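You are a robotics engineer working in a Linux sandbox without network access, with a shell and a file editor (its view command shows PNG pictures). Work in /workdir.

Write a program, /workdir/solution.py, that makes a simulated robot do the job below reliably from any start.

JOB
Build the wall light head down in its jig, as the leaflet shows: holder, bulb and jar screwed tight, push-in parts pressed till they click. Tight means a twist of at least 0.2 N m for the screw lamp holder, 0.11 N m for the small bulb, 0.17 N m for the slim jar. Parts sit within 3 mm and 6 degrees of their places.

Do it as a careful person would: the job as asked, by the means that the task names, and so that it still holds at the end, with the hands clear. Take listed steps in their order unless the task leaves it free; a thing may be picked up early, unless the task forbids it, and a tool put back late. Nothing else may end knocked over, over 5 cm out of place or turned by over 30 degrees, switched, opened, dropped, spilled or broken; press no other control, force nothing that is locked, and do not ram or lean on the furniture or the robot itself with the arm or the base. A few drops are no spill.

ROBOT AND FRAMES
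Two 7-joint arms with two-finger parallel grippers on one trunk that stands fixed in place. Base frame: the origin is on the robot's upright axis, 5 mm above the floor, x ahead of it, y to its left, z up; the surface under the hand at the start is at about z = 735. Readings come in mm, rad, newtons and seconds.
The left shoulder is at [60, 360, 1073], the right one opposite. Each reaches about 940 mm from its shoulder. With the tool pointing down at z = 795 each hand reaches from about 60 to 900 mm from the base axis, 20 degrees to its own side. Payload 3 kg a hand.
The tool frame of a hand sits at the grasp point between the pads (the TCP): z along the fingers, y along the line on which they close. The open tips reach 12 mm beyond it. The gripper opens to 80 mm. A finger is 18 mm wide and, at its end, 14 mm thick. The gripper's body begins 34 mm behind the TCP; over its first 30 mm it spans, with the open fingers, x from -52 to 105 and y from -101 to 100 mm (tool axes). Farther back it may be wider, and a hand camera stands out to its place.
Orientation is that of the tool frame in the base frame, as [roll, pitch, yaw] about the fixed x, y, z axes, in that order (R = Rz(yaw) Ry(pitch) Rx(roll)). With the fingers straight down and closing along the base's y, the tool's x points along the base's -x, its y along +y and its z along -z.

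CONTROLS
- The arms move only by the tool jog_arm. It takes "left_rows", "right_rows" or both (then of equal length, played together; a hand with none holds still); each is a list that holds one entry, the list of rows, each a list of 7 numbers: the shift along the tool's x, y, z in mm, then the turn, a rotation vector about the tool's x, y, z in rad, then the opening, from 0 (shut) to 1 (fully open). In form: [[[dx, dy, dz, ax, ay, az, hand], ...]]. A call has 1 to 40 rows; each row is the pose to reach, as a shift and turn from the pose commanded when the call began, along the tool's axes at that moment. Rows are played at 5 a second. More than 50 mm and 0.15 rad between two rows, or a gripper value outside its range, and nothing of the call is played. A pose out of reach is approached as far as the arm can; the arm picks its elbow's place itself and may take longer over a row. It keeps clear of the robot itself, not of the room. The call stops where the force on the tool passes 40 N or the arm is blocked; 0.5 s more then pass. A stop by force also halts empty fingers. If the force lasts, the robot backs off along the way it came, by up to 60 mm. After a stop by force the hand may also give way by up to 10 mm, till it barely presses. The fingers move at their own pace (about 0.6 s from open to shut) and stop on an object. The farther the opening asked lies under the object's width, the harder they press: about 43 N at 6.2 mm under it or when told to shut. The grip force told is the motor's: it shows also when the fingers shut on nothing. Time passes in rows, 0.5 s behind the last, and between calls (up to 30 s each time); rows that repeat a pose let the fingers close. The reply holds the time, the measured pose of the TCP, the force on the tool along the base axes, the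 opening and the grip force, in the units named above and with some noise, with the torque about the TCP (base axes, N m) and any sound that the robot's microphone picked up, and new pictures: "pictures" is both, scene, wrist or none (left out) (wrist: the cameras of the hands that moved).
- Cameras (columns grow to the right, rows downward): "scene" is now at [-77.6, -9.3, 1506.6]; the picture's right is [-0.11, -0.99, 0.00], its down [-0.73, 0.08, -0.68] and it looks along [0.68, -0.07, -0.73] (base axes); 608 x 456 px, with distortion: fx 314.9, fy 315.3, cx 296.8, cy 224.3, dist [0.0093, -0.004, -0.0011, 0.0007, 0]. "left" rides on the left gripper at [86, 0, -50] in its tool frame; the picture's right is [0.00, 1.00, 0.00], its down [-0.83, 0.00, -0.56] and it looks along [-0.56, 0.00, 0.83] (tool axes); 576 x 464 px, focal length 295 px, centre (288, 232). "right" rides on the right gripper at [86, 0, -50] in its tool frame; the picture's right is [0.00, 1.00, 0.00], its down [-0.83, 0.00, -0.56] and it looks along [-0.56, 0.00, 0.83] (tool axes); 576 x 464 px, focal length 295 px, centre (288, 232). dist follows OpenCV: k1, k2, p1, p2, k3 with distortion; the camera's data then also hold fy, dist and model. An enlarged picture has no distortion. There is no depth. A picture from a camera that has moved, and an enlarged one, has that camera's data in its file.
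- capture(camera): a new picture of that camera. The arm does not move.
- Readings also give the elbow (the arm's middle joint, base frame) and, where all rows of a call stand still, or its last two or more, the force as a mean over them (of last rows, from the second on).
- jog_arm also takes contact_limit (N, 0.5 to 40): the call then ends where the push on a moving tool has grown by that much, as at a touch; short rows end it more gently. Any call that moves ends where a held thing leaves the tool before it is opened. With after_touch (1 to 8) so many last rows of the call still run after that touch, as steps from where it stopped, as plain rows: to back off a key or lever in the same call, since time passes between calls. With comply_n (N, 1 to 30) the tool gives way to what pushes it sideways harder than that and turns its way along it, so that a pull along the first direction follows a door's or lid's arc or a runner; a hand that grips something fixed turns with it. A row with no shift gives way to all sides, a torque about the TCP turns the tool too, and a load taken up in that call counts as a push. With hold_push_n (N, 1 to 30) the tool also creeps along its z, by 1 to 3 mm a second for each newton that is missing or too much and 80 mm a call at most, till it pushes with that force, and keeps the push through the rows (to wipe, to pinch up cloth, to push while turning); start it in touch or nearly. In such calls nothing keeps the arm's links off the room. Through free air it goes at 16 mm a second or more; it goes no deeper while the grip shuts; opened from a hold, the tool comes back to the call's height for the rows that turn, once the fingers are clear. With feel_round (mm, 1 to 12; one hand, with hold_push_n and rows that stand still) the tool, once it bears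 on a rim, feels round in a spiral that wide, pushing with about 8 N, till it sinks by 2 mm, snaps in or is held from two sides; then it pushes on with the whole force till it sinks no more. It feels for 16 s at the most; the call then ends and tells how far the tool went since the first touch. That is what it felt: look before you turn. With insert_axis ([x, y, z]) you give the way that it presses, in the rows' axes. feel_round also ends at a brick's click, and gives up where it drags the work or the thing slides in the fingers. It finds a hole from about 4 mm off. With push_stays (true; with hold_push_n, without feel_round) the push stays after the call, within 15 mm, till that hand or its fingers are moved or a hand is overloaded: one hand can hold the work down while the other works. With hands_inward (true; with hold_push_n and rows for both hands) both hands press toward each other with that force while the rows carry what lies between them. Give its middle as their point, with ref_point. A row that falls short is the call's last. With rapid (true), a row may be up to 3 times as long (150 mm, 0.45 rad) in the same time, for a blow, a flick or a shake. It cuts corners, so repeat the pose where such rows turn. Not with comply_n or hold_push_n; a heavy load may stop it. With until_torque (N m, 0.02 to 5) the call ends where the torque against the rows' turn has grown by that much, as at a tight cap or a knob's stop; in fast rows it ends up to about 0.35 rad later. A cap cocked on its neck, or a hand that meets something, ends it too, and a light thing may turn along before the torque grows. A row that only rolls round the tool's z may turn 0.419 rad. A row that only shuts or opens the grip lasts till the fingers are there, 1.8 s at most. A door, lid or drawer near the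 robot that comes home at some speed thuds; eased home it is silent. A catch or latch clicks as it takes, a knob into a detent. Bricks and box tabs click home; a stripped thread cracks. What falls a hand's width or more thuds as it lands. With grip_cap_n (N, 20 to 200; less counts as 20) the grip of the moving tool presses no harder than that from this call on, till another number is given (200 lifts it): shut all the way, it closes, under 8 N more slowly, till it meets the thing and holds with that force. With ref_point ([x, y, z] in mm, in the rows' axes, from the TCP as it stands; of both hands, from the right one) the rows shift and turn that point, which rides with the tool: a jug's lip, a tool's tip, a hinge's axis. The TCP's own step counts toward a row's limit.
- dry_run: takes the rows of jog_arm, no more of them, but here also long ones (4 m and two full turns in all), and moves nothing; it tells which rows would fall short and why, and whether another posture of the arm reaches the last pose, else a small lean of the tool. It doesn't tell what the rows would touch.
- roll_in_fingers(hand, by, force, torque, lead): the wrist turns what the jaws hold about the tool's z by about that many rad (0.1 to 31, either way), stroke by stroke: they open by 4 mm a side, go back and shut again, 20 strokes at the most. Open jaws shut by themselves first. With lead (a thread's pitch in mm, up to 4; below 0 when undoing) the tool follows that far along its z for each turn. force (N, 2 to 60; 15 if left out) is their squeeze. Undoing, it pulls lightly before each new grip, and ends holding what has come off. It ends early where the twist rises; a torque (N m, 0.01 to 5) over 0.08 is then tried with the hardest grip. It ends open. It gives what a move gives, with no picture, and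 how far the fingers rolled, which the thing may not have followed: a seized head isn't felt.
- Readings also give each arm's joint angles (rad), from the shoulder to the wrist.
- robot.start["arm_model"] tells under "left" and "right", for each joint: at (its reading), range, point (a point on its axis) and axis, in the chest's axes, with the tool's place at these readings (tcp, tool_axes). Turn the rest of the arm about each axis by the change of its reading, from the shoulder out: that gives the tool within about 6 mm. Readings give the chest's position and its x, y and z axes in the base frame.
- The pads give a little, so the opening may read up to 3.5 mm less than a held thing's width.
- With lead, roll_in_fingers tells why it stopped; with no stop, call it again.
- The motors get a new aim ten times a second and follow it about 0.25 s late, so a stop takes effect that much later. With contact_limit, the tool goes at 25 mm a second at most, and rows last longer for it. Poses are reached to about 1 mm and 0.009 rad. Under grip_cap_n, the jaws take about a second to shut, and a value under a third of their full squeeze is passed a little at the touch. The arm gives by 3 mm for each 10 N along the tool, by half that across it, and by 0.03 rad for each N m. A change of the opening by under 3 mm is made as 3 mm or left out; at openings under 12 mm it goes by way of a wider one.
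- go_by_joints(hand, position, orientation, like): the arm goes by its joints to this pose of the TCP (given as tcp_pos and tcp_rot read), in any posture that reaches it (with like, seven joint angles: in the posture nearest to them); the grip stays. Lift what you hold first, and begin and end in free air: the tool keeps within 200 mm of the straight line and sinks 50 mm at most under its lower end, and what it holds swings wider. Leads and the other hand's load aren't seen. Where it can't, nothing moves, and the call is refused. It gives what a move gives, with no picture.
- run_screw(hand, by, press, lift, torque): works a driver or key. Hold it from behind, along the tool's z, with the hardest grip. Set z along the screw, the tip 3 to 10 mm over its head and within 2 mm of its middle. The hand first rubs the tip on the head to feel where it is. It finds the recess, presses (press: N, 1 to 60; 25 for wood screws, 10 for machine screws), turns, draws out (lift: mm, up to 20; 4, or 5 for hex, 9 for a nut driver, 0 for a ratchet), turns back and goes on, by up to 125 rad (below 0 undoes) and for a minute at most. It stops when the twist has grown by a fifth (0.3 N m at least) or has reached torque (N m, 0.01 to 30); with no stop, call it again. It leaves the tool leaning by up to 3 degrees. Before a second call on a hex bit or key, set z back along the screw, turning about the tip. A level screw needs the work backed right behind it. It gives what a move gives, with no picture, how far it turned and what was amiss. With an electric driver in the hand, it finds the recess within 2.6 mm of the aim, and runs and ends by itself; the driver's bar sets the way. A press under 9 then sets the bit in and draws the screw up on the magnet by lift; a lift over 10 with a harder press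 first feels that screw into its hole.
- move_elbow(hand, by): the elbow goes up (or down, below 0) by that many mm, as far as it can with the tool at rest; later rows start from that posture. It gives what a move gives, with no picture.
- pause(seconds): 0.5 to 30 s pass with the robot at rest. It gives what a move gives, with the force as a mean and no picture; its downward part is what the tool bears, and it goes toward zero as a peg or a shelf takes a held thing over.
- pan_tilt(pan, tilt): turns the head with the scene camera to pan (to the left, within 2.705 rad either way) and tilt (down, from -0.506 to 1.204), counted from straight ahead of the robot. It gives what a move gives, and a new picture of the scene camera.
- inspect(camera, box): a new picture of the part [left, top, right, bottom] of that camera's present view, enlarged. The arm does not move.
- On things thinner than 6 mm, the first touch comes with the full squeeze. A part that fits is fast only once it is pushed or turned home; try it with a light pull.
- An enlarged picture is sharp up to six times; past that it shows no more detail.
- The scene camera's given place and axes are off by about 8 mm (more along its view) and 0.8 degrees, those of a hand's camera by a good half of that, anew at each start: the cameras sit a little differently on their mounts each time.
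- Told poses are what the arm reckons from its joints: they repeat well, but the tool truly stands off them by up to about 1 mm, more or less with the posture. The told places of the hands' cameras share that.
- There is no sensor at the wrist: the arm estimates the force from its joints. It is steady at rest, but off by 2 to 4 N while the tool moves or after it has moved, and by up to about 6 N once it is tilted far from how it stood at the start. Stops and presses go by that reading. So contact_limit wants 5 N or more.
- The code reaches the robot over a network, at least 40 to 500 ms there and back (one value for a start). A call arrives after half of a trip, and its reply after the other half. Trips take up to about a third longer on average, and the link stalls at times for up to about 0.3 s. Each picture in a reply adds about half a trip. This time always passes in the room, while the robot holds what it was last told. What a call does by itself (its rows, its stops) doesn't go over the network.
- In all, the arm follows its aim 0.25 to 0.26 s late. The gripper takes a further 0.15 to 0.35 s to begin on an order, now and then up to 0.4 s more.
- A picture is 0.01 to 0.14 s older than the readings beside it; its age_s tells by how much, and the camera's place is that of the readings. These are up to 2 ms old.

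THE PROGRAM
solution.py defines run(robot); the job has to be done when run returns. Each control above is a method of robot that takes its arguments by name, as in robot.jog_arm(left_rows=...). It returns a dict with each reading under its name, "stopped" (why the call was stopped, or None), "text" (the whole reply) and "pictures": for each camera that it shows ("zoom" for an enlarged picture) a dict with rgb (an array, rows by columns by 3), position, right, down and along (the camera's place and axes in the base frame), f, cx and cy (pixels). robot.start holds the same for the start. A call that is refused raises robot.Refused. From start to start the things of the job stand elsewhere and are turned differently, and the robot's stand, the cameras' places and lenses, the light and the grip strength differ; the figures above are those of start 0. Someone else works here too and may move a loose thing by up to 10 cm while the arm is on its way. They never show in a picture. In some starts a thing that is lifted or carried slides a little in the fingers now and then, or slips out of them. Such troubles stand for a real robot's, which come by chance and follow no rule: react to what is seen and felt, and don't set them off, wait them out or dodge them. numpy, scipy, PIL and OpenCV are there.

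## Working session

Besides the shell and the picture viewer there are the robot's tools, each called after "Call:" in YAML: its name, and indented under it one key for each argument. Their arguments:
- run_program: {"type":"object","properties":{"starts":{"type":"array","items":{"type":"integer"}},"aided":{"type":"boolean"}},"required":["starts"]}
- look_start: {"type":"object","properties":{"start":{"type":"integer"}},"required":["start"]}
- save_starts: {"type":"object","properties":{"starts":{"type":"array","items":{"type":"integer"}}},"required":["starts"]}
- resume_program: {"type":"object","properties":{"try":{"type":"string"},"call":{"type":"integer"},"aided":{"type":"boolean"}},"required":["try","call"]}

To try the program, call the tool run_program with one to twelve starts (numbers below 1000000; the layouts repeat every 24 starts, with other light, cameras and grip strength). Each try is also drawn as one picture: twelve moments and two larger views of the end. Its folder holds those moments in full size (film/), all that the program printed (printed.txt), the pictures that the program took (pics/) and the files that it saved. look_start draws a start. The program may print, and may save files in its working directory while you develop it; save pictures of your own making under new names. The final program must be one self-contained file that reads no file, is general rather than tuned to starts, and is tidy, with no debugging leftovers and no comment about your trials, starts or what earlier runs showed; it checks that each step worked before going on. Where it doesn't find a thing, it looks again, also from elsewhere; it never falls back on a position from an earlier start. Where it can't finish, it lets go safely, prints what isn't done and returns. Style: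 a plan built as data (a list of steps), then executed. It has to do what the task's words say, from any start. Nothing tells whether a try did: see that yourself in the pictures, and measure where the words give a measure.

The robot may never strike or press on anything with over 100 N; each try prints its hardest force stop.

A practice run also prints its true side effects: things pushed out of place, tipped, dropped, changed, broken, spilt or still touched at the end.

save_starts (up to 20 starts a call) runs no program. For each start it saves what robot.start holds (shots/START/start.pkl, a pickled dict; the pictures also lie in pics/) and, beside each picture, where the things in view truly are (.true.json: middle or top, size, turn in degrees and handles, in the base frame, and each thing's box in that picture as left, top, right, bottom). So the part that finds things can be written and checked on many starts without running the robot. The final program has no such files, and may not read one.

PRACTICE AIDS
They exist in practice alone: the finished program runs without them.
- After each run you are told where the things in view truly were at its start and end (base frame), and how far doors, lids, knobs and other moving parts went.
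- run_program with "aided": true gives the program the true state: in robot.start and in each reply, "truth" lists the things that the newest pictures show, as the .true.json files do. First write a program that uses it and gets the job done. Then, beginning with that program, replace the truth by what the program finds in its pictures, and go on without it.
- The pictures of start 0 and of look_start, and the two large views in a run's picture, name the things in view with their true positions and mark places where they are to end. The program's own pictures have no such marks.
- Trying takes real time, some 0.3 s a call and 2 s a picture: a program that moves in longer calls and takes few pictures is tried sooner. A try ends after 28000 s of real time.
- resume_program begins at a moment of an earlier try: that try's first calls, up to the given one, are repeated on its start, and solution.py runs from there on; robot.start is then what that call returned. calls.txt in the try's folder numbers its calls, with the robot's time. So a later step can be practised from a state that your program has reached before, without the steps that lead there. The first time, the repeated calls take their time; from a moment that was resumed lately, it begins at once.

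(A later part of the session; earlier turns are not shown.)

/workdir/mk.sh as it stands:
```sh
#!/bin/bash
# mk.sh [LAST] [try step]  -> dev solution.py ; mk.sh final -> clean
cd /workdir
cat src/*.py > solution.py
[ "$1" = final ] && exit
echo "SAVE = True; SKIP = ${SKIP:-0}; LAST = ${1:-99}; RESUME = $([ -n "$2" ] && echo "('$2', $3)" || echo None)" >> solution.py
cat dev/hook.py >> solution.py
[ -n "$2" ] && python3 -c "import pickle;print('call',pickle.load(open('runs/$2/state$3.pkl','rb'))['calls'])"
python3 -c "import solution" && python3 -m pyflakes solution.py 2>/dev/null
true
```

```bash
cd /workdir && cat src/90_build.py
```

```text
# ---------------------------------------------------------------- building

OTHER_POSTURE = leeway(0.7, 0.002)
UNMOVED, UNTURNED, SLID = leeway(0.3, 0.015), leeway(2, 0.015), leeway(4, 0.12)  # a part in the fingers
SEEN, CLEARLY_SEEN = 0.4, 0.55
NUDGES = [UPRIGHT] + [pose(1.2 * outward(bearing, 0)) for bearing in ALL_ROUND[::4]]
TWISTS = [turn(angle * DEG * Z) for angle in sorted(range(-40, 50, 5), key=abs) if angle]


def ball_round(thing):
    return thing.middle, thing.shape.radius + 12


class Builder:
    """Carries out the steps of the plan."""

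    def __init__(self, robot):
        self.rig, self.bench = Rig(robot), Bench()
        self.hands = Hands(self.rig, self.bench)
        self.origin = None  # where the part in hand was taken from
        self.tidied = pose()  # where the jig stood when room was last made round it

    def home(self, step):
        """Where the part of a step is to end: on its host, and turned as the jig is unless the host sets that."""
        hosts = [thing.place for thing in self.bench.stack if thing.name == step.host]
        host = hosts[0] if hosts else self.home(next(other for other in PLAN if other.part == step.host))
        home = host @ shift(*step.at)
        return home @ turn(heading(inv(home) @ self.bench.jig.place) * Z) if step.host == "hood" else home

    def aim(self, step, part, offset=(0, 0, 0)):
        """The pose at home, or at an offset from there, that is nearest to how the part is turned now."""
        home = self.home(step) @ shift(*offset)
        spin = heading(inv(home) @ part.place)
        return home @ turn((spin if part.shape.round else spin - wrap(spin, SYMMETRY.get(part.name, 2 * PI))) * Z)

    def planner(self, step, part, foresight=False):
        """With foresight, the planner reckons with the stack as it will stand when the step's turn comes."""
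        earlier = PLAN[len(self.bench.stack) - 1:PLAN.index(step)] if foresight else []
        coming = [Thing(other.part, SHAPES[other.part], self.home(other)) for other in earlier]
        return Planner(self.hands, part, self.home(step), step, self.bench.besides(part) + coming)

    def measure(self, part, views, guesses=(), play=LOOSE, stack=()):
        """Fits a part, and the stack if given, to close-ups; returns the share of its outline found.

        The result holds for the hand that took the last view, in the posture that it had then.
        """
        others, scores = [thing for thing in self.bench.things if thing is not part], []
        free = {view.slack: SLACK if view.slack is views[-1].slack else OTHER_POSTURE for view in views}
        if part.name == "hood":  # its small square foot shows too little of how it is turned
            play = np.append(play[:5], 0.001)
        for place in [part.place, *guesses]:
            guess = part.at(place)
            share, = fit(views, [guess], {**free, guess: play}, others, (5, 3.5, 2.5, 1.7, 1.2, 0.8))
            scores.append(((share + orange_found(views, guess)) * (1 if scores else 1.03), guess.place))
            for slack in free:
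                slack.place = pose()
        part.place, free[part] = max(scores, key=lambda entry: entry[0])[1], play
        for first, thing in enumerate(stack):
            if thing.name == "jig":
                free[tuple(stack)] = leeway(1.5, 0.01, 0.7, 0.001)
            elif thing.name in ("hood", "pipe"):
                free[tuple(stack[first:])] = leeway(0.6, 0.01, 0.1, 0.003)
        share, *of_stack = fit(views, [part, *stack], free, others, (2.5, 1.7, 1.2, 0.8, 0.6))
        if 0 < max(of_stack, default=0) < SEEN:
            raise Shifted("the jig is no longer where it was")
        return share

    def study(self, part):
        """Looks at a loose part closely from three sides; tells whether it is there."""
        arm = self.hands.nearer(part.middle)
        self.hands.park(arm.other)
        arm.opening = WIDEST
        for board in self.bench.named("left board") if part.name == "hood" else ():
            part.place = part.place @ turn(heading(inv(part.place) @ board.place) * Z)
        share = self.measure(part, self.hands.close_ups(arm, part, 3), twins(part))
        if part.name in TWO_ENDED and part.place[2, 2] < 0:
            part.place = part.place @ turn_about(part.shape.middle, PI * X)
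        if part.shape.round:
            part.place = part.place @ turn(np.arctan2(part.place[2, 1], part.place[2, 0]) * Z)
        return share > SEEN

    def loose(self, name):
        return [thing for thing in self.bench.named(name) if thing not in self.bench.stack]

    def look_for(self, step, part):
        """Looks for a part round the place where it was last, and on the way to its home."""
        self.bench.things.remove(part)
        clues = self.hands.look_round(part.middle)
        hints = [self.home(step) @ shift(z=z) for z in np.linspace(0, step.entry, 4)]
        if clues:
            self.bench.find(part.name, clues, part.middle, (200, 200), True, hints)

    def look_for_jig(self):
        for arm in self.rig.arms:
            if arm.held:
                arm.play(divide(arm.aim, shift(z=50) @ arm.aim, 12))
                self.hands.park(arm)
        clues = self.hands.look_round(self.bench.jig.middle)
        if clues:
            self.bench.find_stack(clues)

    def locate(self, step, rank):
        """A loose part for a step, freshly measured; of two, the one that ranks first."""
        surveys = 0
        for _ in range(6):
            if not self.loose(step.part) and surveys < 2:
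                surveys += 1
                self.bench.map_again(self.hands.survey(), step.part)
            parts = self.loose(step.part)
            if len(parts) > 1:
                parts.sort(key=rank)
            if parts and self.study(parts[0]):
                return parts[0]
            if parts:
                self.look_for(step, parts[0])
        raise Stuck(f"the {step.part} was not found")

    def take(self, arm, part, grasp, opening, skew=UPRIGHT, views=()):
        """Closes a hand on a part, after a last look at it."""
        arm.opening = min(max(opening + 10, 45), WIDEST)
        ready = part.place @ grasp.tool @ skew @ shift(z=-READY)
        self.hands.travel(arm, ready)
        play = leeway(2, 0.05) if views else leeway(1.5, 0.03, 0.4, 0.01)
        if self.measure(part, [*views, *arm.close_ups(ball_round(part))], play=play) < 0.8 * SEEN:
            raise Trouble(f"the {part.name} is no longer where it was")
        arm.opening, goal = opening, part.place @ grasp.tool @ skew
        arm.creep(goal @ shift(z=-24), goal[:3, 2])
        if arm.probe(goal) < 4:
            if self.rig.state["stopped"]:
                arm.line(arm.aim @ shift(z=-2))
            arm.grip(0)
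            if max(grasp.width - 5, 0.8) < arm.width < grasp.width + 2.5:
                part.place = goal @ inv(grasp.tool)
                arm.held, arm.held_width = part, grasp.width
                return
            arm.grip(opening)
        arm.line(ready, 12)
        raise Trouble(f"the fingers did not close on the {part.name} as they should")

    def pick_up(self, way, part):
        arm, self.origin = way.arm, part.place
        self.take(arm, part, *way.detail)
        arm.line(shift(z=READY) @ arm.aim if part.place[2, 2] > 0.98 else arm.aim @ shift(z=-READY), 9)

    def push_aside(self, way, part):
        arm = way.arm
        arm.grip(0)
        self.hands.travel(arm, way.tool @ shift(z=-READY))
        if arm.probe(way.tool) < 4:
            short = arm.probe(pose(way.detail) @ way.tool, force=10)
            part.place = pose(max(SHOVE - short, 0) * unit(way.detail)) @ part.place
        arm.line(pose(-4 * unit(way.detail)) @ arm.aim @ shift(z=-READY), 9)

    def let_go(self, arm, spare, back):
        """Opens the fingers a little and draws the hand back by the given shift."""
        arm.held = None
        arm.grip(max(arm.held_width + spare, arm.width))
        arm.play(divide(arm.aim, pose(back) @ arm.aim, 12))

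    def measure_held(self, arm, views, stack=()):
        """Finds how a part sits in a hand; it counts as turned only where views from two sides clearly show that."""
        part, expected = arm.held, arm.held.place

        def share_with(play):
            share, part.place = self.measure(part, views, [], play), expected
            return share

        sides = {view.slack for view in views if len(view.contour(part, stack, 60)[0]) > 7}
        play = UNMOVED if len(sides) < 2 else SLID if share_with(SLID) > 1.05 * share_with(UNTURNED) else UNTURNED
        if self.measure(part, views, [], play, stack) > CLEARLY_SEEN:
            return
        middle = apply(arm.pose, 6 * Z)
        guesses = [change @ expected for axis in arm.pose[:3, :3].T for size in (-2, -1, 1, 2)
                   for change in (turn_about(middle, 0.25 * size * axis), pose(5 * size * axis))]
        if self.measure(part, views, guesses, SLID, stack) < 0.8 * SEEN:
            part.place = expected
            raise Trouble(f"the {part.name} does not show in the hand")

    def pass_on(self, way):
        """Gives a part to the other hand, which takes it as the step needs."""
        giver, taker, part = way.arm, way.arm.other, way.arm.held
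        self.hands.travel(giver, way.tool)
        taker.opening = WIDEST
        views = self.hands.close_ups(taker, part, 1, giver.close_ups(ball_round(part)))
        planned = giver.hold
        self.measure_held(giver, views)
        if np.less(gap(planned, giver.hold), (2.2, 0.06)).all():
            self.take(taker, part, way.detail, way.detail.width + 2 * min(way.detail.spare, 6), views=views)
            self.let_go(giver, 8, -60 * giver.aim[:3, 2])

    def lay_down(self, way):
        self.hands.travel(way.arm, shift(z=25) @ way.tool)
        way.arm.probe(shift(z=-1) @ way.tool, force=6)
        self.let_go(way.arm, 10, -50 * way.tool[:3, 2])

    def balls(self, part):
        foot = max(part.shape.high[:2] - part.shape.low[:2]) / 2
        return (apply(part.place, part.shape.middle * (1, 1, 0.3)), foot + 18), (part.middle, part.shape.radius + 50)

    def line_up(self, step, arm, offset):
        """Brings the held part to an offset from its home, as both cameras show it."""
        part = arm.held
        for _ in range(4):
            views = arm.other.close_ups(*self.balls(part)) + arm.close_ups(*self.balls(part))
            self.measure_held(arm, views, self.bench.stack)
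            goal = self.aim(step, part, offset)
            if np.less(gap(part.place, goal), (2.5, 0.04)).all():
                return
            arm.line(goal @ arm.hold, 8)

    def lower(self, step, arm, early):
        """Lowers the held part gently; where it catches, tries again close by. Tells whether it met its seat."""
        aim, height = self.aim(step, arm.held), step.entry
        deep_enough = max(step.bite, 2, early + min((step.entry - early) / 8, 2))
        for nudge in NUDGES + TWISTS * (step.part == "hood"):
            goal = aim @ nudge @ arm.hold
            arm.creep(shift(z=height + 0.5) @ goal, -Z)
            for force in (7, 9, 9, 9, 9):
                arm.probe(shift(z=early - 0.7 if early else -3) @ goal, force)
                before, height = height, self.offset(step, arm.held)[2, 3]
                if height < deep_enough:
                    return height > -2.2 or self.rig.fastened
                if force > 7 and height > before - 0.7:
                    break
        return False

    def insert(self, way, step):
        """Lines the held part up over its home, lowers it, and fastens it if the grasp allows that."""
        arm, part, early = way.arm, way.arm.held, way.detail
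        self.hands.travel(arm, pose(self.home(step)[:3, :3] @ step.via[0] + 10 * Z) @ way.tool)
        foot = part.shape.points[part.shape.points[:, 2] < 12]
        arm.other.opening = WIDEST
        self.hands.watch(arm.other, apply(part.place, np.vstack([foot, foot - 14 * Z])), [arm.eye],
                         arm.body(way.tool) + arm.body(shift(z=60) @ arm.pose))
        self.line_up(step, arm, step.via[0])
        above = arm.aim
        for offset in step.via[1:]:
            arm.probe(self.aim(step, part, offset) @ arm.hold)
            self.line_up(step, arm, offset)
        if not self.lower(step, arm, early):
            arm.line(above, 8)
            raise Trouble(f"the {part.name} did not find its seat")
        self.bench.stack.append(part)
        arm.held = None
        if step.torque and arm.pose[2, 2] < -0.995:
            self.screw(step, arm)
        elif step.bite and not step.torque and not early:
            self.press(step, arm)
        self.let_go(arm, 4, -50 * arm.aim[:3, 2])

    def offset(self, step, part):
        return inv(self.aim(step, part)) @ part.place

    def is_within(self, step, part, height, angle):
        """Whether a part is on the way into its home, and off it by no more than that."""
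        offset = self.offset(step, part)
        return norm(offset[:2, 3]) < 3.5 and abs(offset[2, 3]) < height and norm(rotvec(offset)) < angle

    def press(self, step, arm):
        """Presses ever harder till the part clicks."""
        for force in (15, 24, 33):
            if not self.rig.fastened:
                arm.probe(shift(z=-force - step.bite) @ arm.aim, force, 2)

    def roll(self, arm, **options):
        reply = self.rig.call("roll_in_fingers", hand=arm.name, **options)
        arm.opening = arm.width
        return reply.get("fingers rolled", 0)

    def screw(self, step, arm):
        """Turns a part till it is tight, with a twist well over the least one.

        A part that is tight too soon has jammed on its thread, and is undone and started afresh.
        """
        self.hands.park(arm.other)
        rolled = 0
        for _ in range(8):
            if self.rig.fastened:
                self.roll(arm, by=-6, force=40, torque=2 * step.torque, lead=-step.lead)
                arm.grip(0)
                arm.probe(shift(z=-step.entry) @ arm.aim)
                self.rig.fastened, rolled = False, 0
            rolled += self.roll(arm, by=30, force=20, torque=1.35 * step.torque, lead=step.lead)
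            if self.rig.fastened and rolled > 2.5:
                return
        self.rig.fastened = False

    def screw_home(self, way, step, part):
        self.take(way.arm, part, way.detail, way.detail.width + 8)
        way.arm.held = None
        self.screw(step, way.arm)
        self.let_go(way.arm, 4, 50 * Z)

    def press_home(self, way, step):
        arm = way.arm
        arm.grip(way.detail.width)
        self.hands.travel(arm, shift(z=12) @ way.tool)
        arm.probe(shift(z=-step.entry) @ way.tool)
        self.press(step, arm)
        arm.play(divide(arm.aim, shift(z=30) @ way.tool, 12))

    def is_home(self, step, part):
        """Looks from two sides whether a part in the stack sits where it should."""
        part.place, views = self.aim(step, part), []
        for arm in sorted(self.rig.arms, key=lambda arm: norm(arm.eye - part.middle)):
            arm.opening = WIDEST
            self.hands.watch(arm, apply(part.place, part.shape.points), [view.camera[:3, 3] for view in views])
            views += arm.close_ups(*self.balls(part))
        guesses = [part.place @ shift(z=z) for z in np.arange(6, step.entry + 6, 8)]
        share = self.measure(part, views, guesses, leeway(2, 0.05, 4, 0.03), self.bench.stack[:-1])
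        if share < 0.8 * SEEN:
            self.bench.stack.remove(part)
            raise Trouble(f"the {part.name} does not show in its place")
        seated = self.is_within(step, part, 3 if self.rig.fastened and not step.torque else 2.2, 0.085)
        if seated and self.rig.fastened:
            part.place = self.aim(step, part)
        return seated

    def attempt(self, act, way, *details):
        """Acts in a way, if there is one; a way that goes wrong is shunned afterwards."""
        if np.isinf(way.cost):
            return False
        try:
            act(way, *details)
        except Trouble:
            way.arm.shunned.append(way.tool)
            raise
        return True

    def put_away(self, step, arm):
        """Lays a held part on a free spot, or else back where it came from."""
        way = self.planner(step, arm.held, True).put_down(arm, Grasp(arm.hold, arm.held_width))
        return self.attempt(self.lay_down, cheapest([way, Way(200, arm, self.origin @ arm.hold, None)]))

    def advance(self, step, count):
        """Does the next thing that a step needs, after which the stack holds count things; tells when all is done."""
        arm = next((arm for arm in self.rig.arms if arm.held), None)
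        if arm:
            planner, grasp = self.planner(step, arm.held), Grasp(arm.hold, arm.held_width)
            acted = (self.attempt(self.insert, planner.delivery(arm, grasp), step)
                     or self.attempt(self.pass_on, planner.hand_over(arm, grasp)) or self.put_away(step, arm))
        elif len(self.bench.stack) < count:
            part = self.locate(step, lambda part: self.planner(step, part).best_pick().cost)
            if self.is_within(step, part, step.entry - 1, 0.15):
                self.bench.stack.append(part)
                return False
            planner = self.planner(step, part)
            acted = (self.attempt(self.pick_up, planner.best_pick(), part)
                     or self.attempt(self.push_aside, planner.shove(), part))
        else:
            part = self.bench.stack[-1]
            if self.is_home(step, part) and (self.rig.fastened or not step.bite):
                return True
            planner = self.planner(step, part)
            if step.torque:
                straight = [grasp for grasp in GRASPS[part.name] if grasp.tool[2, 2] < -0.999]
                acted = self.attempt(self.screw_home, planner.finishing(straight), step, part)
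            else:
                acted = self.attempt(self.press_home, planner.finishing(PRESSES[part.name]), step)
        if not acted:
            raise Trouble(f"no hand can get at the {step.part}")
        return False

    def recover(self, step, trouble, count):
        """Looks for what has moved or fallen, and lays down a part that keeps giving trouble, to take it anew."""
        if isinstance(trouble, Shifted):
            self.look_for_jig()
        for arm in self.rig.arms:
            if arm.held and isinstance(trouble, Dropped):
                part, arm.held = arm.held, None
                self.look_for(step, part)
            elif arm.held and count % 4 == 0:
                self.put_away(step, arm)

    def persist(self, step, advance):
        """Calls advance till it tells that all is done, and recovers from what goes wrong in between."""
        self.rig.fastened, trouble, count = False, None, 0
        for arm in self.rig.arms:
            arm.shunned = []
        for _ in range(30):
            try:
                if trouble:
                    self.recover(step, trouble, count)
                trouble = None
                self.hands.ease_arms()
                if advance():
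                    return
            except Trouble as new:
                trouble, count = new, count + 1
                if count > 10 or isinstance(trouble, Stuck):
                    raise
        raise Stuck(f"the {step.part} does not go home")

    def carry_out(self, step):
        count = len(self.bench.stack) + 1
        self.persist(step, lambda: self.advance(step, count))

    def is_safe(self, step, part):
        """Whether a part can wait where it is: it won't roll off an edge, and the stack won't hem it in."""
        if self.bench.teeters(part):
            return False
        return (norm((part.middle - self.bench.jig.middle)[:2]) > 170
                or self.planner(step, part, True).best_pick().cost <= self.planner(step, part).best_pick().cost + 4)

    def make_safe(self, step):
        """Does the next thing to move a part to a safe spot; tells when it is there."""
        arm = next((arm for arm in self.rig.arms if arm.held), None)
        if arm:
            return self.put_away(step, arm)
        part = self.locate(step, lambda part: self.is_safe(step, part))
        return self.is_safe(step, part) or not self.attempt(self.pick_up, self.planner(step, part).best_pick(), part)

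    def look_about(self):
        """Maps the table; starts afresh where the overviews do not agree on the jig's place."""
        for needed in (0.58, 0.52, 0.45):
            clues = self.hands.survey() if self.hands.find_jig() else []
            if clues and self.bench.pin_down_jig(clues, needed):
                self.bench.map_out(clues)
                return
        raise Stuck("the jig was not found")

    def tidy_up(self):
        """Moves the parts that cannot wait where they are, once for each place of the jig."""
        if gap(self.tidied, self.bench.jig.place)[0] < 15:
            return
        self.tidied = self.bench.jig.place
        for step in PLAN:
            if not all(self.is_safe(step, part) for part in self.loose(step.part)):
                self.persist(step, lambda: self.make_safe(step))


def run(robot):
    builder, steps = Builder(robot), list(PLAN)
    try:
        builder.look_about()
        while steps:
            builder.tidy_up()
            builder.carry_out(steps[0])
            del steps[0]
        print("The wall light is built.")
    except Trouble as trouble:
        print(f"Stopped, as {trouble}. Not done: {', '.join(step.part for step in steps)}.")
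    for arm in builder.rig.arms:
        try:
            if arm.held:
                builder.put_away(steps[0], arm)
            builder.hands.park(arm)
        except Trouble as trouble:
            print(f"The {arm.name} hand is not clear, as {trouble}.")
```

```bash
cd /workdir && cat src/00_head.py src/25_plan.py src/70_hands.py
```

```text
"""Builds the wall light head down in its jig, in the order of the leaflet.

Lengths are in mm, angles in rad, and a pose is a 4 x 4 matrix in the base frame.
"""
import itertools
from collections import namedtuple
from contextlib import suppress

import cv2
import numpy as np
from scipy.spatial import ConvexHull
from scipy.spatial.transform import Rotation

cv2.setNumThreads(1)

PI = np.pi
DEG = PI / 180
X, Y, Z = np.eye(3)


class Trouble(Exception):
    """A step did not work out as it was tried."""


class Dropped(Trouble):
    """A part is no longer in the hand."""


class Shifted(Trouble):
    """The jig no longer stands where it did."""


class Stuck(Trouble):
    """Trying again would not help."""


# ---------------------------------------------------------------- poses

def unit(v):
    v = np.asarray(v, float)
    return v / np.maximum(np.linalg.norm(v, axis=-1, keepdims=True), 1e-12)


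def norm(v):
    return float(np.linalg.norm(v))


def pose(position=(0, 0, 0), axes=None):
    out = np.eye(4)
    out[:3, 3] = position
    if axes is not None:
        out[:3, :3] = axes[:3, :3]
    return out


def shift(x=0.0, y=0.0, z=0.0):
    return pose((x, y, z))


def turn(vector):
    return pose(axes=cv2.Rodrigues(np.asarray(vector, float))[0])


def turn_about(point, vector):
    return pose(point) @ turn(vector) @ pose(-np.asarray(point))


def rotvec(frame):
    return Rotation.from_matrix(frame[..., :3, :3]).as_rotvec()


def swing(a, b):
    """The shortest rotation vector that takes direction a to direction b."""
    axis = np.cross(a, b)
    return unit(axis) * np.arctan2(norm(axis), np.dot(a, b))


def inv(frame):
    return pose(-frame[:3, :3].T @ frame[:3, 3], frame[:3, :3].T)


def apply(frame, points):
    return np.asarray(points, float) @ frame[:3, :3].T + frame[:3, 3]


def gap(a, b):
    """Distance and angle between two poses."""
    return norm(a[:3, 3] - b[:3, 3]), norm(rotvec(inv(a) @ b))


def between(a, b, share):
    axes = a @ turn(share * rotvec(inv(a) @ b))
    return pose(a[:3, 3] + share * (b[:3, 3] - a[:3, 3]), axes)


def heading(frame):
    return np.arctan2(frame[1, 0], frame[0, 0])


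def wrap(angle, period=2 * PI):
    return (angle + period / 2) % period - period / 2


DOWN = turn(PI * Y)


# ---------------------------------------------------------------- the plan

# The part goes to the point at of its host. It is lined up at each of the offsets via on the way there, engages at
# the height entry, may be let go to slide the last fall by itself, and is pushed or screwed home over the last bite.
Step = namedtuple("Step", "part host at via entry fall bite torque lead", defaults=[0, 0, 0, 0])
PLAN = [
    Step("hood", "jig", (0, 0, 18.3), [(0, 0, 78), (0, 0, 47)], 17.7),
    Step("disc", "hood", (0, 0, 52), [(0, 0, 107)], 98, fall=50),
    Step("spacer", "hood", (0, 0, 72), [(0, 0, 86)], 78, fall=6),
    Step("disc", "hood", (0, 0, 116), [(0, 0, 43)], 34, fall=3),
    Step("lid", "hood", (0, 0, 136), [(0, 0, 22)], 14, fall=3),
    Step("holder", "hood", (0, 0, 139), [(0, 0, 20)], 11, bite=10, torque=0.2, lead=1.5),
    Step("sleeve", "holder", (0, 0, 0), [(0, 0, 45)], 37, fall=28),
    Step("pipe", "hood", (0, 0, 52), [(0, 0, 130), (0, 0, 80)], 70, fall=10),
    Step("connector", "pipe", (68.5, 15, 22), [(5, 0, 22)], 10, fall=6, bite=4),
    Step("connector", "pipe", (68.5, -15, 22), [(5, 0, 22)], 10, fall=10, bite=4),
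    Step("cover", "pipe", (69.4, 0, 34), [(16, 0, 33), (0, 0, 27)], 6, fall=3, bite=4),
    Step("grommet", "cover", (0, -14, 30), [(0, 0, 18)], 10, bite=6),
    Step("plate", "pipe", (83.3, 0, 0), [(3, 0, 68), (3, 0, 45)], 37, fall=3),
    Step("pin", "plate", (-3, 19, 53), [(0, 0, 23)], 15, fall=9, bite=8),
    Step("bulb", "holder", (0, 0, 18), [(0, 0, 27)], 19, bite=12, torque=0.11, lead=2.8),
    Step("jar", "lid", (0, 0, 3), [(0, 0, 88), (0, 0, 32)], 12, bite=10, torque=0.17, lead=3),
    Step("collar", "pipe", (0, 0, 103), [(0, 0, 86)], 72, fall=28, bite=6),
]


# ---------------------------------------------------------------- getting about and looking

MARGIN, TRUNK_CLEARANCE = 18.0, 200.0

# Where the left camera stands from the jig for an overview, its bearing and its tilt; the right one mirrors them.
OUTLOOKS = [((-210, 130, 380), 0, 0.35), ((-270, 0, 250), 0, -0.45), ((-25, -150, 300), 1.4, 0),
            ((-20, 0, 330), 0, 0.5), ((60, 36, 300), -2.6, 0.2), ((-25, 150, 300), -1.4, 0),
            ((-30, 400, 330), -1.4, 0), ((-30, 300, 380), 0, 0.15), ((-210, 330, 380), 0, 0.4)]


def outward(bearing, elevation):
    return (turn(bearing * Z) @ turn(-elevation * Y))[:3, 0]


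class Hands:
    """Takes the hands from place to place clear of everything, and looks with their cameras."""

    def __init__(self, rig, bench):
        self.rig, self.bench = rig, bench

    def obstacles(self):
        return self.bench.besides(*(arm.held for arm in self.rig.arms))

    def route(self, arm, goal):
        """A way to goal over all that stands between; None if it is out of reach or the other arm is in the way."""
        (posture,), (cost,) = arm.chain.solve(goal)
        if np.isinf(cost):
            return None
        poses, postures = arm.sweep(goal, posture)
        obstacles = [thing for thing in self.obstacles() if thing.shape is not SURROUNDINGS]
        other = arm.other.ground() + self.bench.surroundings
        for tool, joints in zip(poses, postures):
            while room_between(arm.body(tool, joints), obstacles, MARGIN) < MARGIN:
                tool[2, 3] += 15
        heights = cv2.dilate(poses[:, 2, 3].copy(), np.ones(3)).ravel()
        poses[:, 2, 3] = np.minimum(np.maximum.accumulate(heights), np.maximum.accumulate(heights[::-1])[::-1])
        rooms = [room_between(arm.body(tool, joints), other, MARGIN) for tool, joints in zip(poses, postures)]
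        rows = paced([arm.pose, *poses, goal], 0.6 if arm.held else 1.0)
        tight = min(rooms) < max(min(rooms[0], rooms[-1]) - 6, min(rooms[0], 4))
        return None if tight or arm.would_meet(rows) else rows

    def travel(self, arm, goal):
        """Takes a hand to goal; the other one makes room if it is empty."""
        route = self.route(arm, goal)
        if not arm.other.held and (route is None or arm.crosses(goal, arm.chain.solve(goal)[0])):
            self.park(arm.other)
            route = self.route(arm, goal)
        if route is None:
            self.park(arm)
            route = self.route(arm, goal)
        self.drive(arm, route)

    def drive(self, arm, route):
        """Follows a route with the elbow up, in legs that are the shorter the nearer the elbow is to the wall."""
        if route is None:
            raise Trouble(f"there is no free way for the {arm.name} hand")
        while route:
            arm.raise_elbow()
            room = min([thing.distance(arm.read("elbow")[None], 900) for thing in self.bench.surroundings], default=200)
            count = max(3, int((room - 100) / 20))
            arm.follow(route[:count])
            route = route[count:]

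    def parking(self, arm):
        aside = max(400, arm.side * self.bench.middle[1] + 520) if self.bench.stack else 400
        return arm.aimed(np.array([430, arm.side * aside, self.bench.height + 380]), 0, 0.2)

    def park(self, arm):
        """Takes a hand to its own side, edging away from the other arm first where that is needed."""
        if gap(arm.pose, self.parking(arm))[0] < 10:
            return
        route = self.route(arm, self.parking(arm))
        for way in (arm.side * Y, -arm.pose[:3, 2], Z, X, arm.side * Y, Z):
            escape = route is None and self.route(arm, pose(90 * way) @ arm.pose)
            if escape:
                self.drive(arm, escape)
                route = self.route(arm, self.parking(arm))
        self.drive(arm, route)
        arm.untwist()

    def ease_arms(self):
        for arm in self.rig.arms:
            if arm.twist > 1.5 and not arm.held:
                with suppress(Trouble):
                    self.park(arm)

    def overview(self, arm, eye, bearing, tilt):
        """The clues in an overview from about there; none if the arm cannot get there."""
        inward = unit((arm.chain.points[0] - eye) * (1, 1, 0))
        goals = [arm.aimed(eye + way * inward, bearing, tilt) for way in (0, 50, -50, 100, -100)]
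        costs = arm.chain.solve(goals)[1] + 0.7 * np.arange(len(goals))
        if np.isinf(costs.min()):
            return []
        try:
            self.travel(arm, goals[costs.argmin()])
        except Trouble:
            return []
        return [Clues(arm.overview())]

    def find_jig(self):
        """Looks for the jig from one place after another; tells whether it showed."""
        for arm in self.rig.arms:
            self.park(arm)
        for x, arm in itertools.product((420, 520), self.rig.arms):
            clues = self.overview(arm, np.array([x, arm.side * 120, self.bench.height + 390]), 0, 0.3)
            if clues and self.bench.begin(clues):
                return True
        return False

    def look_round(self, point):
        """The clues in overviews of the table round a point."""
        arm, clues = self.nearer(point), []
        arm.opening = WIDEST
        for bearing in (0, 1.2, 2.4, -1.2, -2.4):
            eye = np.array([*point[:2], self.bench.height + 330]) - 120 * outward(bearing, 0)
            clues += self.overview(arm, eye, bearing, 0.2)
        return clues

    def survey(self):
        """The clues in overviews of the whole table, taken with both cameras."""
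        clues = []
        for arm in self.rig.arms:
            self.park(arm.other)
            for eye, bearing, tilt in OUTLOOKS:
                eye = self.bench.middle + np.multiply(eye, (1, arm.side, 1))
                clues += self.overview(arm, eye, arm.side * bearing, tilt)
        return clues

    def vantages(self, arm, points, eyes, distances):
        """Tool poses and postures that show the points from another side than the eyes do, the best first."""
        target, hiding = points.mean(axis=0), self.bench.things + arm.other.body()[:3]
        spots = []
        for bearing, elevation, far in itertools.product(spread(0, 2 * PI, PI / 7), (0.25, 0.55, 0.95), distances):
            out = outward(bearing, elevation)
            across = min([norm(np.cross(out, unit(eye - target))) for eye in eyes], default=1)
            if (target + far * out)[0] > TRUNK_CLEARANCE:
                spots.append((in_sight(target + far * out, points, hiding).mean() * min(across, 0.9) * (1 - far / 2000)
                              * (1 - 0.4 * abs(elevation - 0.55)), bearing, elevation, far))
        spots = sorted(spots, reverse=True)[:50]
        goals, costs, rolls = [], [], (0, 0.9, -0.9, 1.8, -1.8, PI)
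        for (worth, bearing, elevation, far), roll, dip in itertools.product(spots, rolls, (0, 0.4)):
            facing = turn(bearing * Z) @ turn(-(elevation + PI / 2) * Y) @ turn((roll - PI / 2) * Z) @ turn(dip * X)
            goals.append(pose(target + far * outward(bearing, elevation), facing) @ inv(arm.told))
            costs.append(5 * (1 - worth / max(spots[0][0], 0.01)))
        postures, effort = arm.chain.solve(goals)
        costs = costs + effort + 0.25 * np.abs(postures - arm.joints).max(axis=1)
        return [(goals[k], postures[k]) for k in costs.argsort() if np.isfinite(costs[k])]

    def watch(self, arm, points, eyes=(), keep_out=()):
        """Takes an empty hand to where its camera shows the points well; tells whether there is such a place."""
        obstacles = self.obstacles() + arm.other.ground() + list(keep_out)
        free = (goal for distances in ((210, 310), (430,), (560,))
                for goal, joints in self.vantages(arm, points[sample(len(points), 40)], eyes, distances)
                if not arm.crosses(goal, joints) and room_between(arm.body(goal, joints), obstacles, 27) >= 27)
        for goal in itertools.islice(free, 12):
            with suppress(Trouble):
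                self.drive(arm, self.route(arm, goal))
                return True
        return False

    def close_ups(self, arm, thing, count, views=()):
        """Adds close-ups of a thing from so many more sides to the views."""
        views = list(views)
        for _ in range(count):
            if self.watch(arm, apply(thing.place, thing.shape.points), [view.camera[:3, 3] for view in views]):
                views += arm.close_ups((thing.middle, thing.shape.radius + 12))
        return views

    def nearer(self, point):
        """The nearer of the empty hands."""
        return min(self.rig.arms, key=lambda arm: (bool(arm.held), norm(point - arm.chain.points[0])))
```

```bash
cd /workdir && cat src/50_arm.py; cat dev/hook.py
```

```text
# ---------------------------------------------------------------- the arms

PALM = Shape(Block(WHITE, (-22, 22), (-101, 101), (-64, -34)), Block(WHITE, (-32, 32), (-103, 103), (-108, -64)),
             Block(BLACK, (-53, -22), (-16, 16), (-80, -42)), Block(BLACK, (70, 106), (-22, 22), (-82, -38)),
             Block(BLACK, (30, 95), (-20, 20), (-115, -78)),
             Lathe(WHITE, [(0, -260), (48, -260), (48, -108), (0, -108)]), step=5)
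FINGER = Shape(Block(BLACK, (-9, 9), (0, 14), (-6, 12)), Block(WHITE, (-10.5, 10.5), (3, 20), (-18, -6)),
               Block(WHITE, (-10.5, 10.5), (6, 26), (-34, -18)), step=2)
OCTAGON = np.array([(0, -1), (0.42, -1), (1, -0.42), (1, 0.42), (0.42, 1), (0, 1)])
BALL, BERTH = (Shape(Lathe(WHITE, radius * OCTAGON), step=radius / 4.7) for radius in (66, 100))
WIDEST = 80.0
ROW_SHIFT, ROW_TURN, ROW_DROP = 45.0, 0.14, 18.0


def divide(start, goal, step=ROW_SHIFT, angle=ROW_TURN):
    """Evenly spaced poses on the straight way from start to goal."""
    count = int(np.ceil(max(np.divide(gap(start, goal), (step, angle)).max(), 1)))
    return [between(start, goal, (k + 1) / count) for k in range(count)]


def paced(poses, pace):
    """As few rows as trace the way through the poses, at a share of the greatest speed and slower on the way down."""
    fine = [step for a, b in zip(poses, poses[1:]) for step in divide(a, b, 4, 0.02)]
    rows = [poses[0]]
    for here, ahead in zip(fine, fine[1:]):
        if np.greater([*gap(rows[-1], ahead), (rows[-1] - ahead)[2, 3]], (pace * ROW_SHIFT, ROW_TURN, ROW_DROP)).any():
            rows.append(here)
    return rows[1:] + fine[-1:] * 2


def joined(first, second, axis):
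    """Two pictures side by side, with the brighter one dimmed to match at the seam."""
    gain = np.median((np.take(first, -1, axis) + 1.0) / (np.take(second, 0, axis) + 1.0), axis=0)
    return np.concatenate([first * np.minimum(1 / gain, 1), second * np.minimum(gain, 1)], axis=axis)


def hand_at(tool, width):
    aside = shift(y=width / 2)
    return [Thing("finger", FINGER, tool @ aside), Thing("finger", FINGER, tool @ turn(PI * Z) @ aside),
            Thing("palm", PALM, tool)]


class Rig:
    """The robot with its newest readings; fastened is set when a part is heard to click or felt to be tight."""

    def __init__(self, robot):
        self.robot, self.state = robot, dict(robot.start)
        self.left, self.right = self.arms = Arm(self, "left", 1), Arm(self, "right", -1)
        self.left.other, self.right.other = self.right, self.left
        self.fastened = False

    def call(self, control, **arguments):
        holds = [arm.hold if arm.held else None for arm in self.arms]
        try:
            reply = getattr(self.robot, control)(**arguments)
            self.state.update(reply)
        except self.robot.Refused as refusal:
            raise Trouble(f"{control} was refused: {refusal}") from refusal
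        finally:
            for arm, hold in zip(self.arms, holds):
                if f"{arm.name}_rows" in arguments or arguments.get("hand") == arm.name:
                    arm.take_note(hold)
        self.fastened |= any(sign in reply["text"] for sign in ("snap", "click", "rose to the torque asked"))
        for arm in self.arms:
            told = f"({arm.name} hand): the held thing left" in reply["text"]
            if arm.held and (told or arm.width < max(arm.held_width - 9, 0.8)):
                raise Dropped(f"the {arm.held.name} slipped out of the {arm.name} hand")
        return reply


class Arm:
    """One arm with its gripper and its camera."""

    def __init__(self, rig, name, side):
        self.rig, self.name, self.side = rig, name, side
        chest = pose(rig.state["chest position"], Rotation.from_matrix(np.array(rig.state["chest axes"]).T).as_matrix())
        self.chain = Chain(rig.state["arm_model"][name], chest)
        self.opening, self.other, self.mount = WIDEST, None, Offset()
        self.aim, self.held, self.held_width = self.pose, None, 0.0
        self.shunned = []  # tool poses at which the present step went wrong
        self.first = View(rig.state["pictures"][name], self.mount, Offset(), [])
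        self.told = inv(self.pose) @ self.first.told

    def read(self, key):
        return np.array(self.rig.state[f"{self.name}_{key}"], float)

    @property
    def pose(self):
        return pose(self.read("tcp_pos"), Rotation.from_euler("xyz", self.read("tcp_rot")).as_matrix())

    @property
    def joints(self):
        return self.read("joint angles")

    @property
    def twist(self):
        return abs(self.joints[2])

    @property
    def width(self):
        return float(self.read("grip_width"))

    @property
    def eye(self):
        return (self.pose @ self.told)[:3, 3]

    @property
    def hold(self):
        """The tool's pose in the frame of the thing that it holds."""
        return inv(self.held.place) @ self.pose

    def links(self, tool, joints, ball=BALL):
        """Balls that cover the arm from its foot to the hand."""
        (own,), (points,), (axes,) = self.chain.forward(joints)
        upper = [*np.linspace(points[1] - 200 * Z, points[1], 3), *np.linspace(points[1], points[3], 4)[1:-1]]
        lower = [*np.linspace(points[3], points[5], 6)[:-1], points[5] + 45 * axes[5], points[5] - 45 * axes[5],
                 apply(own, -245 * Z)]
        return [Thing("arm", ball, pose(middle)) for middle in [*upper, *lower + (tool - own)[:3, 3]]]

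    def ground(self):
        """What the other arm has to keep off: this one, with a wide berth round its elbow and forearm."""
        return self.body() + self.links(self.pose, self.joints, BERTH)[4:]

    def body(self, tool=None, joints=None):
        """The forearm, the hand and what it holds: as they stand, or with the tool at the given pose."""
        tool, joints = self.pose if tool is None else tool, self.joints if joints is None else joints
        carried = [self.held.at(tool @ inv(self.hold))] if self.held else []
        return hand_at(tool, max(self.width, self.opening)) + carried + self.links(tool, joints)

    def crosses(self, tool, joints):
        """Whether the arm would lie over or under the other one."""
        own, other = (np.array([part.middle[:2] for part in parts]) for parts in
                      (self.body(tool, joints), self.other.links(self.other.pose, self.other.joints)))
        return np.linalg.norm(own[:, None] - other, axis=2).min() < 150

    def aimed(self, eye, bearing, tilt):
        """The tool pose that puts the camera at eye, facing the bearing; tilt makes it look more steeply down."""
        axes = turn(bearing * Z) @ turn(tilt * Y) @ DOWN
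        return pose(eye - axes[:3, :3] @ self.told[:3, 3], axes)

    def rows(self, poses):
        steps = [inv(self.aim) @ goal for goal in poses]
        return {f"{self.name}_rows": [[[*step[:3, 3].tolist(), *rotvec(step).tolist(), float(self.opening / WIDEST)]
                                       for step in steps]]}

    def would_meet(self, poses):
        """Whether the robot itself is in the way."""
        return "would meet" in self.rig.robot.dry_run(**self.rows(poses[:40]))["text"]

    def play(self, poses, **options):
        """Moves through the poses; returns the last reply."""
        for first in range(0, len(poses), 40):
            batch = poses[first:first + 40]
            rows, self.aim = self.rows(batch), batch[-1]
            reply = self.rig.call("jog_arm", **rows, **options)
            if reply["stopped"]:
                break
        return reply

    def take_note(self, hold):
        """After a call: reckons what pose is commanded, which the joints' friction hides, and where the load is."""
        close = np.less(gap(self.aim, self.pose), (1.6, 0.015)).all()
        self.aim = between(self.pose, self.aim, 0.65 * close)
        if self.held:
            self.held.place = self.pose @ inv(hold)

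    def follow(self, poses, **options):
        reply = self.play(poses, **options)
        if reply["stopped"] or (np.array(gap(self.pose, poses[-1])) > (15, 0.1)).any():
            raise Trouble(f"the {self.name} hand fell short: {reply['stopped']}")

    def line(self, goal, step=20):
        self.follow(divide(self.aim, goal, step))

    def creep(self, goal, way):
        """Comes up to goal along a direction, in ever shorter legs till the tool is well on that line."""
        for back in (2.5, 1.2, 0.5, 0):
            self.line(pose(-back * way) @ goal, 10)
            if norm(np.cross((goal - self.pose)[:3, 3], way)) < 0.4 or self.read("ft_force") @ way < -8:
                break

    def probe(self, goal, force=7, step=4):
        """Moves towards goal till something is touched; returns how far it still is."""
        self.play(divide(self.aim, goal, step), contact_limit=force)
        return gap(self.pose, goal)[0]

    def grip(self, opening):
        self.opening = min(opening, WIDEST)
        self.play([self.aim] * 3)

    def raise_elbow(self):
        """Brings the elbow back over the line from shoulder to wrist if it has swung aside."""
        shoulder, elbow, wrist = self.chain.forward(self.joints)[1][0, 1::2]
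        if abs((elbow - shoulder) @ unit(np.cross(Z, wrist - shoulder))) > 70:
            self.rig.call("move_elbow", hand=self.name, by=100)

    def untwist(self):
        """Turns the upper arm back if it has rolled far about itself; the empty hand needs free air for that."""
        if self.twist > 0.9 and not self.held:
            (posture,), _ = self.chain.solve(self.pose)
            with suppress(Trouble):
                self.rig.call("go_by_joints", hand=self.name, position=self.read("tcp_pos").tolist(),
                              orientation=self.read("tcp_rot").tolist(), like=posture.tolist())

    def sweep(self, goal, joints):
        """Poses and postures on a straight line to a goal and its posture, turning the way that the joints allow."""
        count = max(gap(self.pose, goal)[0] / 25, np.abs(joints - self.joints).max() / 0.2)
        shares = np.linspace(0, 1, int(count) + 2)[:, None]
        postures = self.joints + shares * (joints - self.joints)
        poses = self.chain.forward(postures)[0]
        poses[:, :3, 3] = self.pose[:3, 3] + shares * (goal - self.pose)[:3, 3]
        poses[0], poses[-1] = self.pose, goal
        return poses, postures

    def view(self, picture, slack):
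        hands = [piece for arm in self.rig.arms for piece in hand_at(arm.pose, arm.width)]
        return View(picture, self.mount, slack, hands)

    def enlarge(self, box):
        return self.rig.call("inspect", camera=self.name, box=[int(edge) for edge in box])["pictures"]["zoom"]

    def overview(self):
        """All that the camera sees, put together from four enlarged quarters."""
        half = self.first.size // 2
        tiles = [[self.enlarge([*half * (i, j), *half * (i + 1, j + 1)]) for i in (0, 1)] for j in (0, 1)]
        upper, lower = (joined(left["rgb"], right["rgb"], 1) for left, right in tiles)
        return self.view({**tiles[0][0], "rgb": joined(upper, lower, 0)}, Offset())

    def close_ups(self, *balls):
        """Enlarged pictures of those balls, each a middle and a radius, that lie in the camera's field."""
        views, slack, size = [], Offset(), self.first.size
        for point, radius in balls:
            local = apply(inv(self.pose @ self.told @ self.mount.place), point)
            half = size * np.clip(self.first.f * radius * norm(local) / max(local[2], 1) ** 2 / size[1], 1 / 11.5, 0.5)
            if local[2] > 20 and self.first.inside(self.first.pixels(local), -half[1] / 2):
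                middle = np.clip(self.first.pixels(local), half, size - half)
                views.append(self.view(self.enlarge([*middle - half, *middle + half]), slack))
        return views


# ================================================================ DEV HOOK
import pickle as _pk, time as _tm, re as _re, traceback as _tb, os as _os
np.set_printoptions(precision=2, suppress=True, linewidth=200)
_D = dict(depth=0, calls=0, t=0, n=0, f=None, step=-1, truth=[], builder=None)
def _s(a):
    if isinstance(a, np.ndarray) and a.shape == (4, 4): return '<' + ' '.join(f'{v:.1f}' for v in a[:3, 3]) + '|' + ' '.join(f'{v:.1f}' for v in [*(swing(Z * np.sign(a[2, 2] + 1e-9), a[:3, 2])[:2] / DEG), heading(a) / DEG]) + '>'
    if isinstance(a, np.ndarray): return str(a.round(1)) if a.size < 8 else '.'
    if isinstance(a, (Arm, Thing)): return a.name
    if isinstance(a, Step): return a.part
    if isinstance(a, Grasp): return f'G(w{a.width} t{np.arctan2(a.tool[2, 0], -a.tool[2, 2]) / DEG:.0f} z{a.tool[2, 3]:.0f})'
    if isinstance(a, (float, np.floating)): return f'{a:.2f}'
    if isinstance(a, (tuple, list)): return '(' + ' '.join(map(_s, a)) + ')' if len(a) < 6 else f'[{len(a)}]'
    if isinstance(a, (View, Clues)): return 'v'
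    return str(a)[:300]
def note(*a):
    if _D['f'] is None: _D['f'] = open('log.txt', 'a')
    print(f"{_D['calls']:4d} " + ' ' * _D['depth'] + ' '.join(map(_s, a)), file=_D['f'], flush=True)
def _trace(cls, *names, quiet=False):
    for name in names:
        def make(f, name):
            def g(self, *a, **k):
                if not quiet: note(name, *a)
                _D['depth'] += 1
                try: r = f(self, *a, **k)
                except Trouble as t:
                    if not getattr(t, 'told', 0): note('TROUBLE', name, t); t.told = 1
                    raise
                finally: _D['depth'] -= 1
                if quiet: note(name, *(a if quiet == 2 else ()), '->', r)
                return r
            return g
        if hasattr(cls, name): setattr(cls, name, make(getattr(cls, name), name))
_trace(Builder, *[n for n, f in vars(Builder).items() if callable(f) and n not in 'home aim planner measure measure_held loose balls __init__ offset height attempt roll is_within persist recover tidy_up is_safe'.split()])
_of = Builder.offset
def _off(self, step, part):
    r = _of(self, step, part); f = __import__('sys')._getframe(1)
    if f.f_code.co_name == 'lower': note('probed', r)
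    if f.f_back.f_code.co_name == 'is_home': note('verify', 0.0, r)
    return r
Builder.offset = _off
_ln = Arm.line
def _l(self, goal, step=20):
    _ln(self, goal, step)
    if step == 10: note('  res', (self.pose - goal)[:3, 3], rotvec(self.pose @ inv(goal)) * 1000)
Arm.line = _l
_trace(Arm, 'nothing'); _trace(Planner, 'pick', 'hand_over', 'finishing', 'put_down', 'shove', quiet=True); _trace(Hands, 'watch', quiet=True); _trace(Arm, 'probe', quiet=True)
_wm = Arm.would_meet
def _w(self, poses):
    r = _wm(self, poses); _D['calls'] += 1
    if r: note('WOULD MEET', self.name, poses[-1])
    return r
Arm.would_meet = _w
_lk = likeliest
def likeliest(clues, shape, *a):
    r = _lk(clues, shape, *a); note('find', shape, *r); return r
_call = Rig.call
_STD = None
def _c(self, control, **k):
    _D['calls'] += 1
    try: r = _call(self, control, **k)
    except Dropped: note('# DROP', control, self.state['stopped'], self.left.width, self.right.width); raise
    _D['t'] = r.get('t', _D['t'])
    extra = {a: b for a, b in r.items() if a not in self.robot.start and 'allow a turn' not in a and 'stopped in' not in a and 'so far' not in a and a not in ('stopped', 'text', 'truth', 'pictures')}
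    if 'truth' in r: _D['truth'] = r['truth']
    hand = k.get('hand') or ('left' if 'left_rows' in k else 'right')
    opts = {a: b for a, b in k.items() if 'rows' not in a and a != 'insert_axis'}
    if control in ('move_elbow', 'go_by_joints'): note('ELBOW' if 'elb' in control else 'UNTWIST', hand, np.array(r[hand + '_elbow']), np.array(r[hand + '_joint angles']), r['stopped'])
    if control != 'inspect' and (opts and r['stopped'] or r['stopped'] or any('mean' not in a for a in extra)):
        note('#', control, hand, str(opts), ('touch' if 'changed by' in r['stopped'] else 'STOP ' + str(r['stopped'])[:160]) if r['stopped'] else '', str({a: b for a, b in extra.items() if 'mean' not in a} or ''), 'F', np.array(r[hand + '_ft_force']), 'w', r[hand + '_grip_width'])
    if control != 'inspect':
        with open('texts.txt', 'a') as f: print(_D['calls'], control, opts, r['text'].replace('\n', ' ; '), file=f)
    return r
Rig.call = _c
_grip = Arm.grip
def _g(self, o, *a, **k):
    _grip(self, o, *a, **k); note('grip', self.name, o, '->', self.width, float(self.read('finger_force')))
Arm.grip = _g
def _overlay(v, things, others):
    im = np.ascontiguousarray((255 * (v.rgb[..., ::-1] / 255) ** 0.7).astype('uint8'))
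    for k, t in enumerate(things):
        p, n, _ = v.contour(t, [o for o in [*things, *others] if o is not t], 200)
        for q in v.project(apply(t.place, p)): cv2.circle(im, (int(q[0] * 16), int(q[1] * 16)), 12, (0, 255, 0) if k == 0 else (255, 0, 255), -1, cv2.LINE_AA, 4)
    up = v.camera[2, :2]
    return np.ascontiguousarray(im[::-1, ::-1] if up[1] > 0 else im)
_LONG = {'hood': 'cone hood', 'disc': 'centring disc', 'spacer': 'spacer tube', 'lid': 'drilled lid', 'holder': 'screw lamp holder', 'sleeve': 'sealing sleeve', 'pipe': 'bracket pipe', 'connector': 'lever connector', 'cover': 'bracket cover', 'plate': 'wall plate', 'bulb': 'small bulb', 'jar': 'slim jar', 'collar': 'trim collar', 'jig': 'lamp jig'}
_ov = Arm.overview
def _o(self):
    v = _ov(self); _os.makedirs('ov', exist_ok=True)
    _pk.dump(dict(png=cv2.imencode('.jpg', v.rgb, [1, 96, cv2.IMWRITE_JPEG_SAMPLING_FACTOR, cv2.IMWRITE_JPEG_SAMPLING_FACTOR_444])[1], told=v.told, f=v.f, centre=v.centre, arm=self.name, hands=[(h.name, h.place) for h in v.hands], truth=_D['truth']), open(f"ov/{_D['calls']:04d}.pkl", 'wb'))
    return v
Arm.overview = _o
_measure = Builder.measure
def _m(self, part, views, *a, **k):
    before = part.place; _D['n'] += 1; _os.makedirs('m', exist_ok=True)
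    if SAVE: _pk.dump(dict(part=self.bench.things.index(part), things=[(t.name, t.place) for t in self.bench.things], stack=[self.bench.things.index(t) for t in self.bench.stack],
        views=[dict(png=cv2.imencode('.jpg', v.rgb, [1, 96, cv2.IMWRITE_JPEG_SAMPLING_FACTOR, cv2.IMWRITE_JPEG_SAMPLING_FACTOR_444])[1], told=v.told, f=v.f, centre=v.centre, mount=v.mount.place, slack=id(v.slack), hands=[(h.name, h.place) for h in v.hands]) for v in views]), open(f"m/{_D['n']:03d}.pkl", 'wb'))
    r = _measure(self, part, views, *a, **k)
    tr = [t for t in _D['truth'] if t['name'] == _LONG.get(part.name)]
    tr = min(tr, key=lambda t: norm(t['centre'] - part.middle)) if tr else None
    note(f"m{_D['n']:03d}", part.name, len(views), 'share', r, 'moved', part.middle - apply(before, part.shape.middle), f'{norm(swing(before[:3, 2], part.place[:3, 2])) / DEG:.1f}deg',
         *(['truth err', part.middle - tr['centre'], f"tilt {np.arccos(part.place[2, 2]) / DEG:.1f}/{tr['tilt']}"] if tr else []))
    if views: cv2.imwrite(f"m/{_D['n']:03d}.jpg", np.hstack([_overlay(v, [part] + [t for t in self.bench.stack if t is not part], self.bench.things) for v in views]))
    return r
Builder.measure = _m
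def _save(b, tag):
    _pk.dump(dict(calls=_D['calls'], things=[(t.name, t.place) for t in b.bench.things], stack=[b.bench.things.index(t) for t in b.bench.stack], height=b.bench.height,
                  mounts=[a.mount.place for a in b.rig.arms], openings=[a.opening for a in b.rig.arms], start=_D['start']), open(f'state{tag}.pkl', 'wb'))
_carry = Builder.carry_out
def _co(self, step):
    i = [k for k, s in enumerate(PLAN) if s is step][0]
    if i < _D.get("first", 0) or i > (LAST if LAST >= 0 else _D.get("first", 0)): return
    _save(self, i); note(f'===== step {i} {step.part} t={_D["t"]:.0f} cpu={_tm.process_time():.0f}'); _D['step'] = i
    if not any(t.name == step.host for t in self.bench.stack): return
    try: _carry(self, step)
    except Trouble as t:
        if not SKIP: raise
        note('SKIPPED', t); print('SKIPPED', step.part, t)
        for arm in self.rig.arms:
            if arm.held: self.hands.park(arm); self.bench.things.remove(arm.held); arm.held = None; arm.grip(80)
    _save(self, i + 1)
Builder.carry_out = _co
_look = Builder.look_about
def _la(self):
    _D['builder'] = self
    if not RESUME:
        _look(self); _pk.dump([(t.name, t.place) for t in self.bench.things], open('found.pkl', 'wb')); note('mounts', *[a.mount.place for a in self.rig.arms]); return
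    d = _D['resume']; self.rig.state.update(_D['now'])
    self.bench.things = [Thing(n, LEAFLET_STAND if n == 'leaflet' else SHAPES[n], p) for n, p in d['things']]
    self.bench.stack = [self.bench.things[k] for k in d['stack']]; self.bench.height = d['height']; self.bench.middle = self.bench.jig.place[:3, 3]; self.tidied = self.bench.jig.place
    for a, m, o in zip(self.rig.arms, d['mounts'], d['openings']): a.mount.place, a.opening, a.aim = m, o, a.pose
Builder.look_about = _la
class _Proxy:
    def __init__(s, r, start): s._r, s.start = r, start
    def __getattr__(s, n): return getattr(s._r, n)
_run = run
def run(robot):
    global RESUME
    _D['start'] = robot.start
    if robot.start['t'] > 5:
        import glob; best = 9
        for f in glob.glob('/workdir/runs/*/state*.pkl'):
            try: n = _pk.load(open(f, 'rb'))['calls'] if f.split('/')[-2].endswith(_os.getcwd().split('_')[-1]) else 0; dt = abs(float(_re.search(rf'^{n} ([\d.]+)', open(_os.path.dirname(f) + '/calls.txt').read(), _re.M)[1]) - robot.start['t'])
            except Exception: continue
            if dt < best: best, RESUME = dt, (f.split('/')[-2], int(f.split('state')[-1][:-4]))
    if RESUME:
        d = _D['resume'] = _pk.load(open(f'/workdir/runs/{RESUME[0]}/state{RESUME[1]}.pkl', 'rb'))
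        _D.update(first=RESUME[1], now=robot.start, start=d['start'], calls=d['calls']); robot = _Proxy(robot, d['start'])
    try: _run(robot)
    except Exception as e: note('CRASH'); print(_tb.format_exc(), file=_D['f'], flush=True); print('CRASH', repr(e)[:100])
    print('step', _D['step'], 't', round(_D['t']), 'cpu', round(_tm.process_time()), 'MB', __import__('resource').getrusage(0).ru_maxrss // 1000)
```

```bash
cd /workdir && ./mk.sh && tail -n +2282 solution.py | head -3 && df -h . | tail -1 && du -sh runs
```

```text
SAVE = True; SKIP = 0; LAST = 99; RESUME = None


/dev/vda        252G   21G   61G  25% /
19G	runs
```

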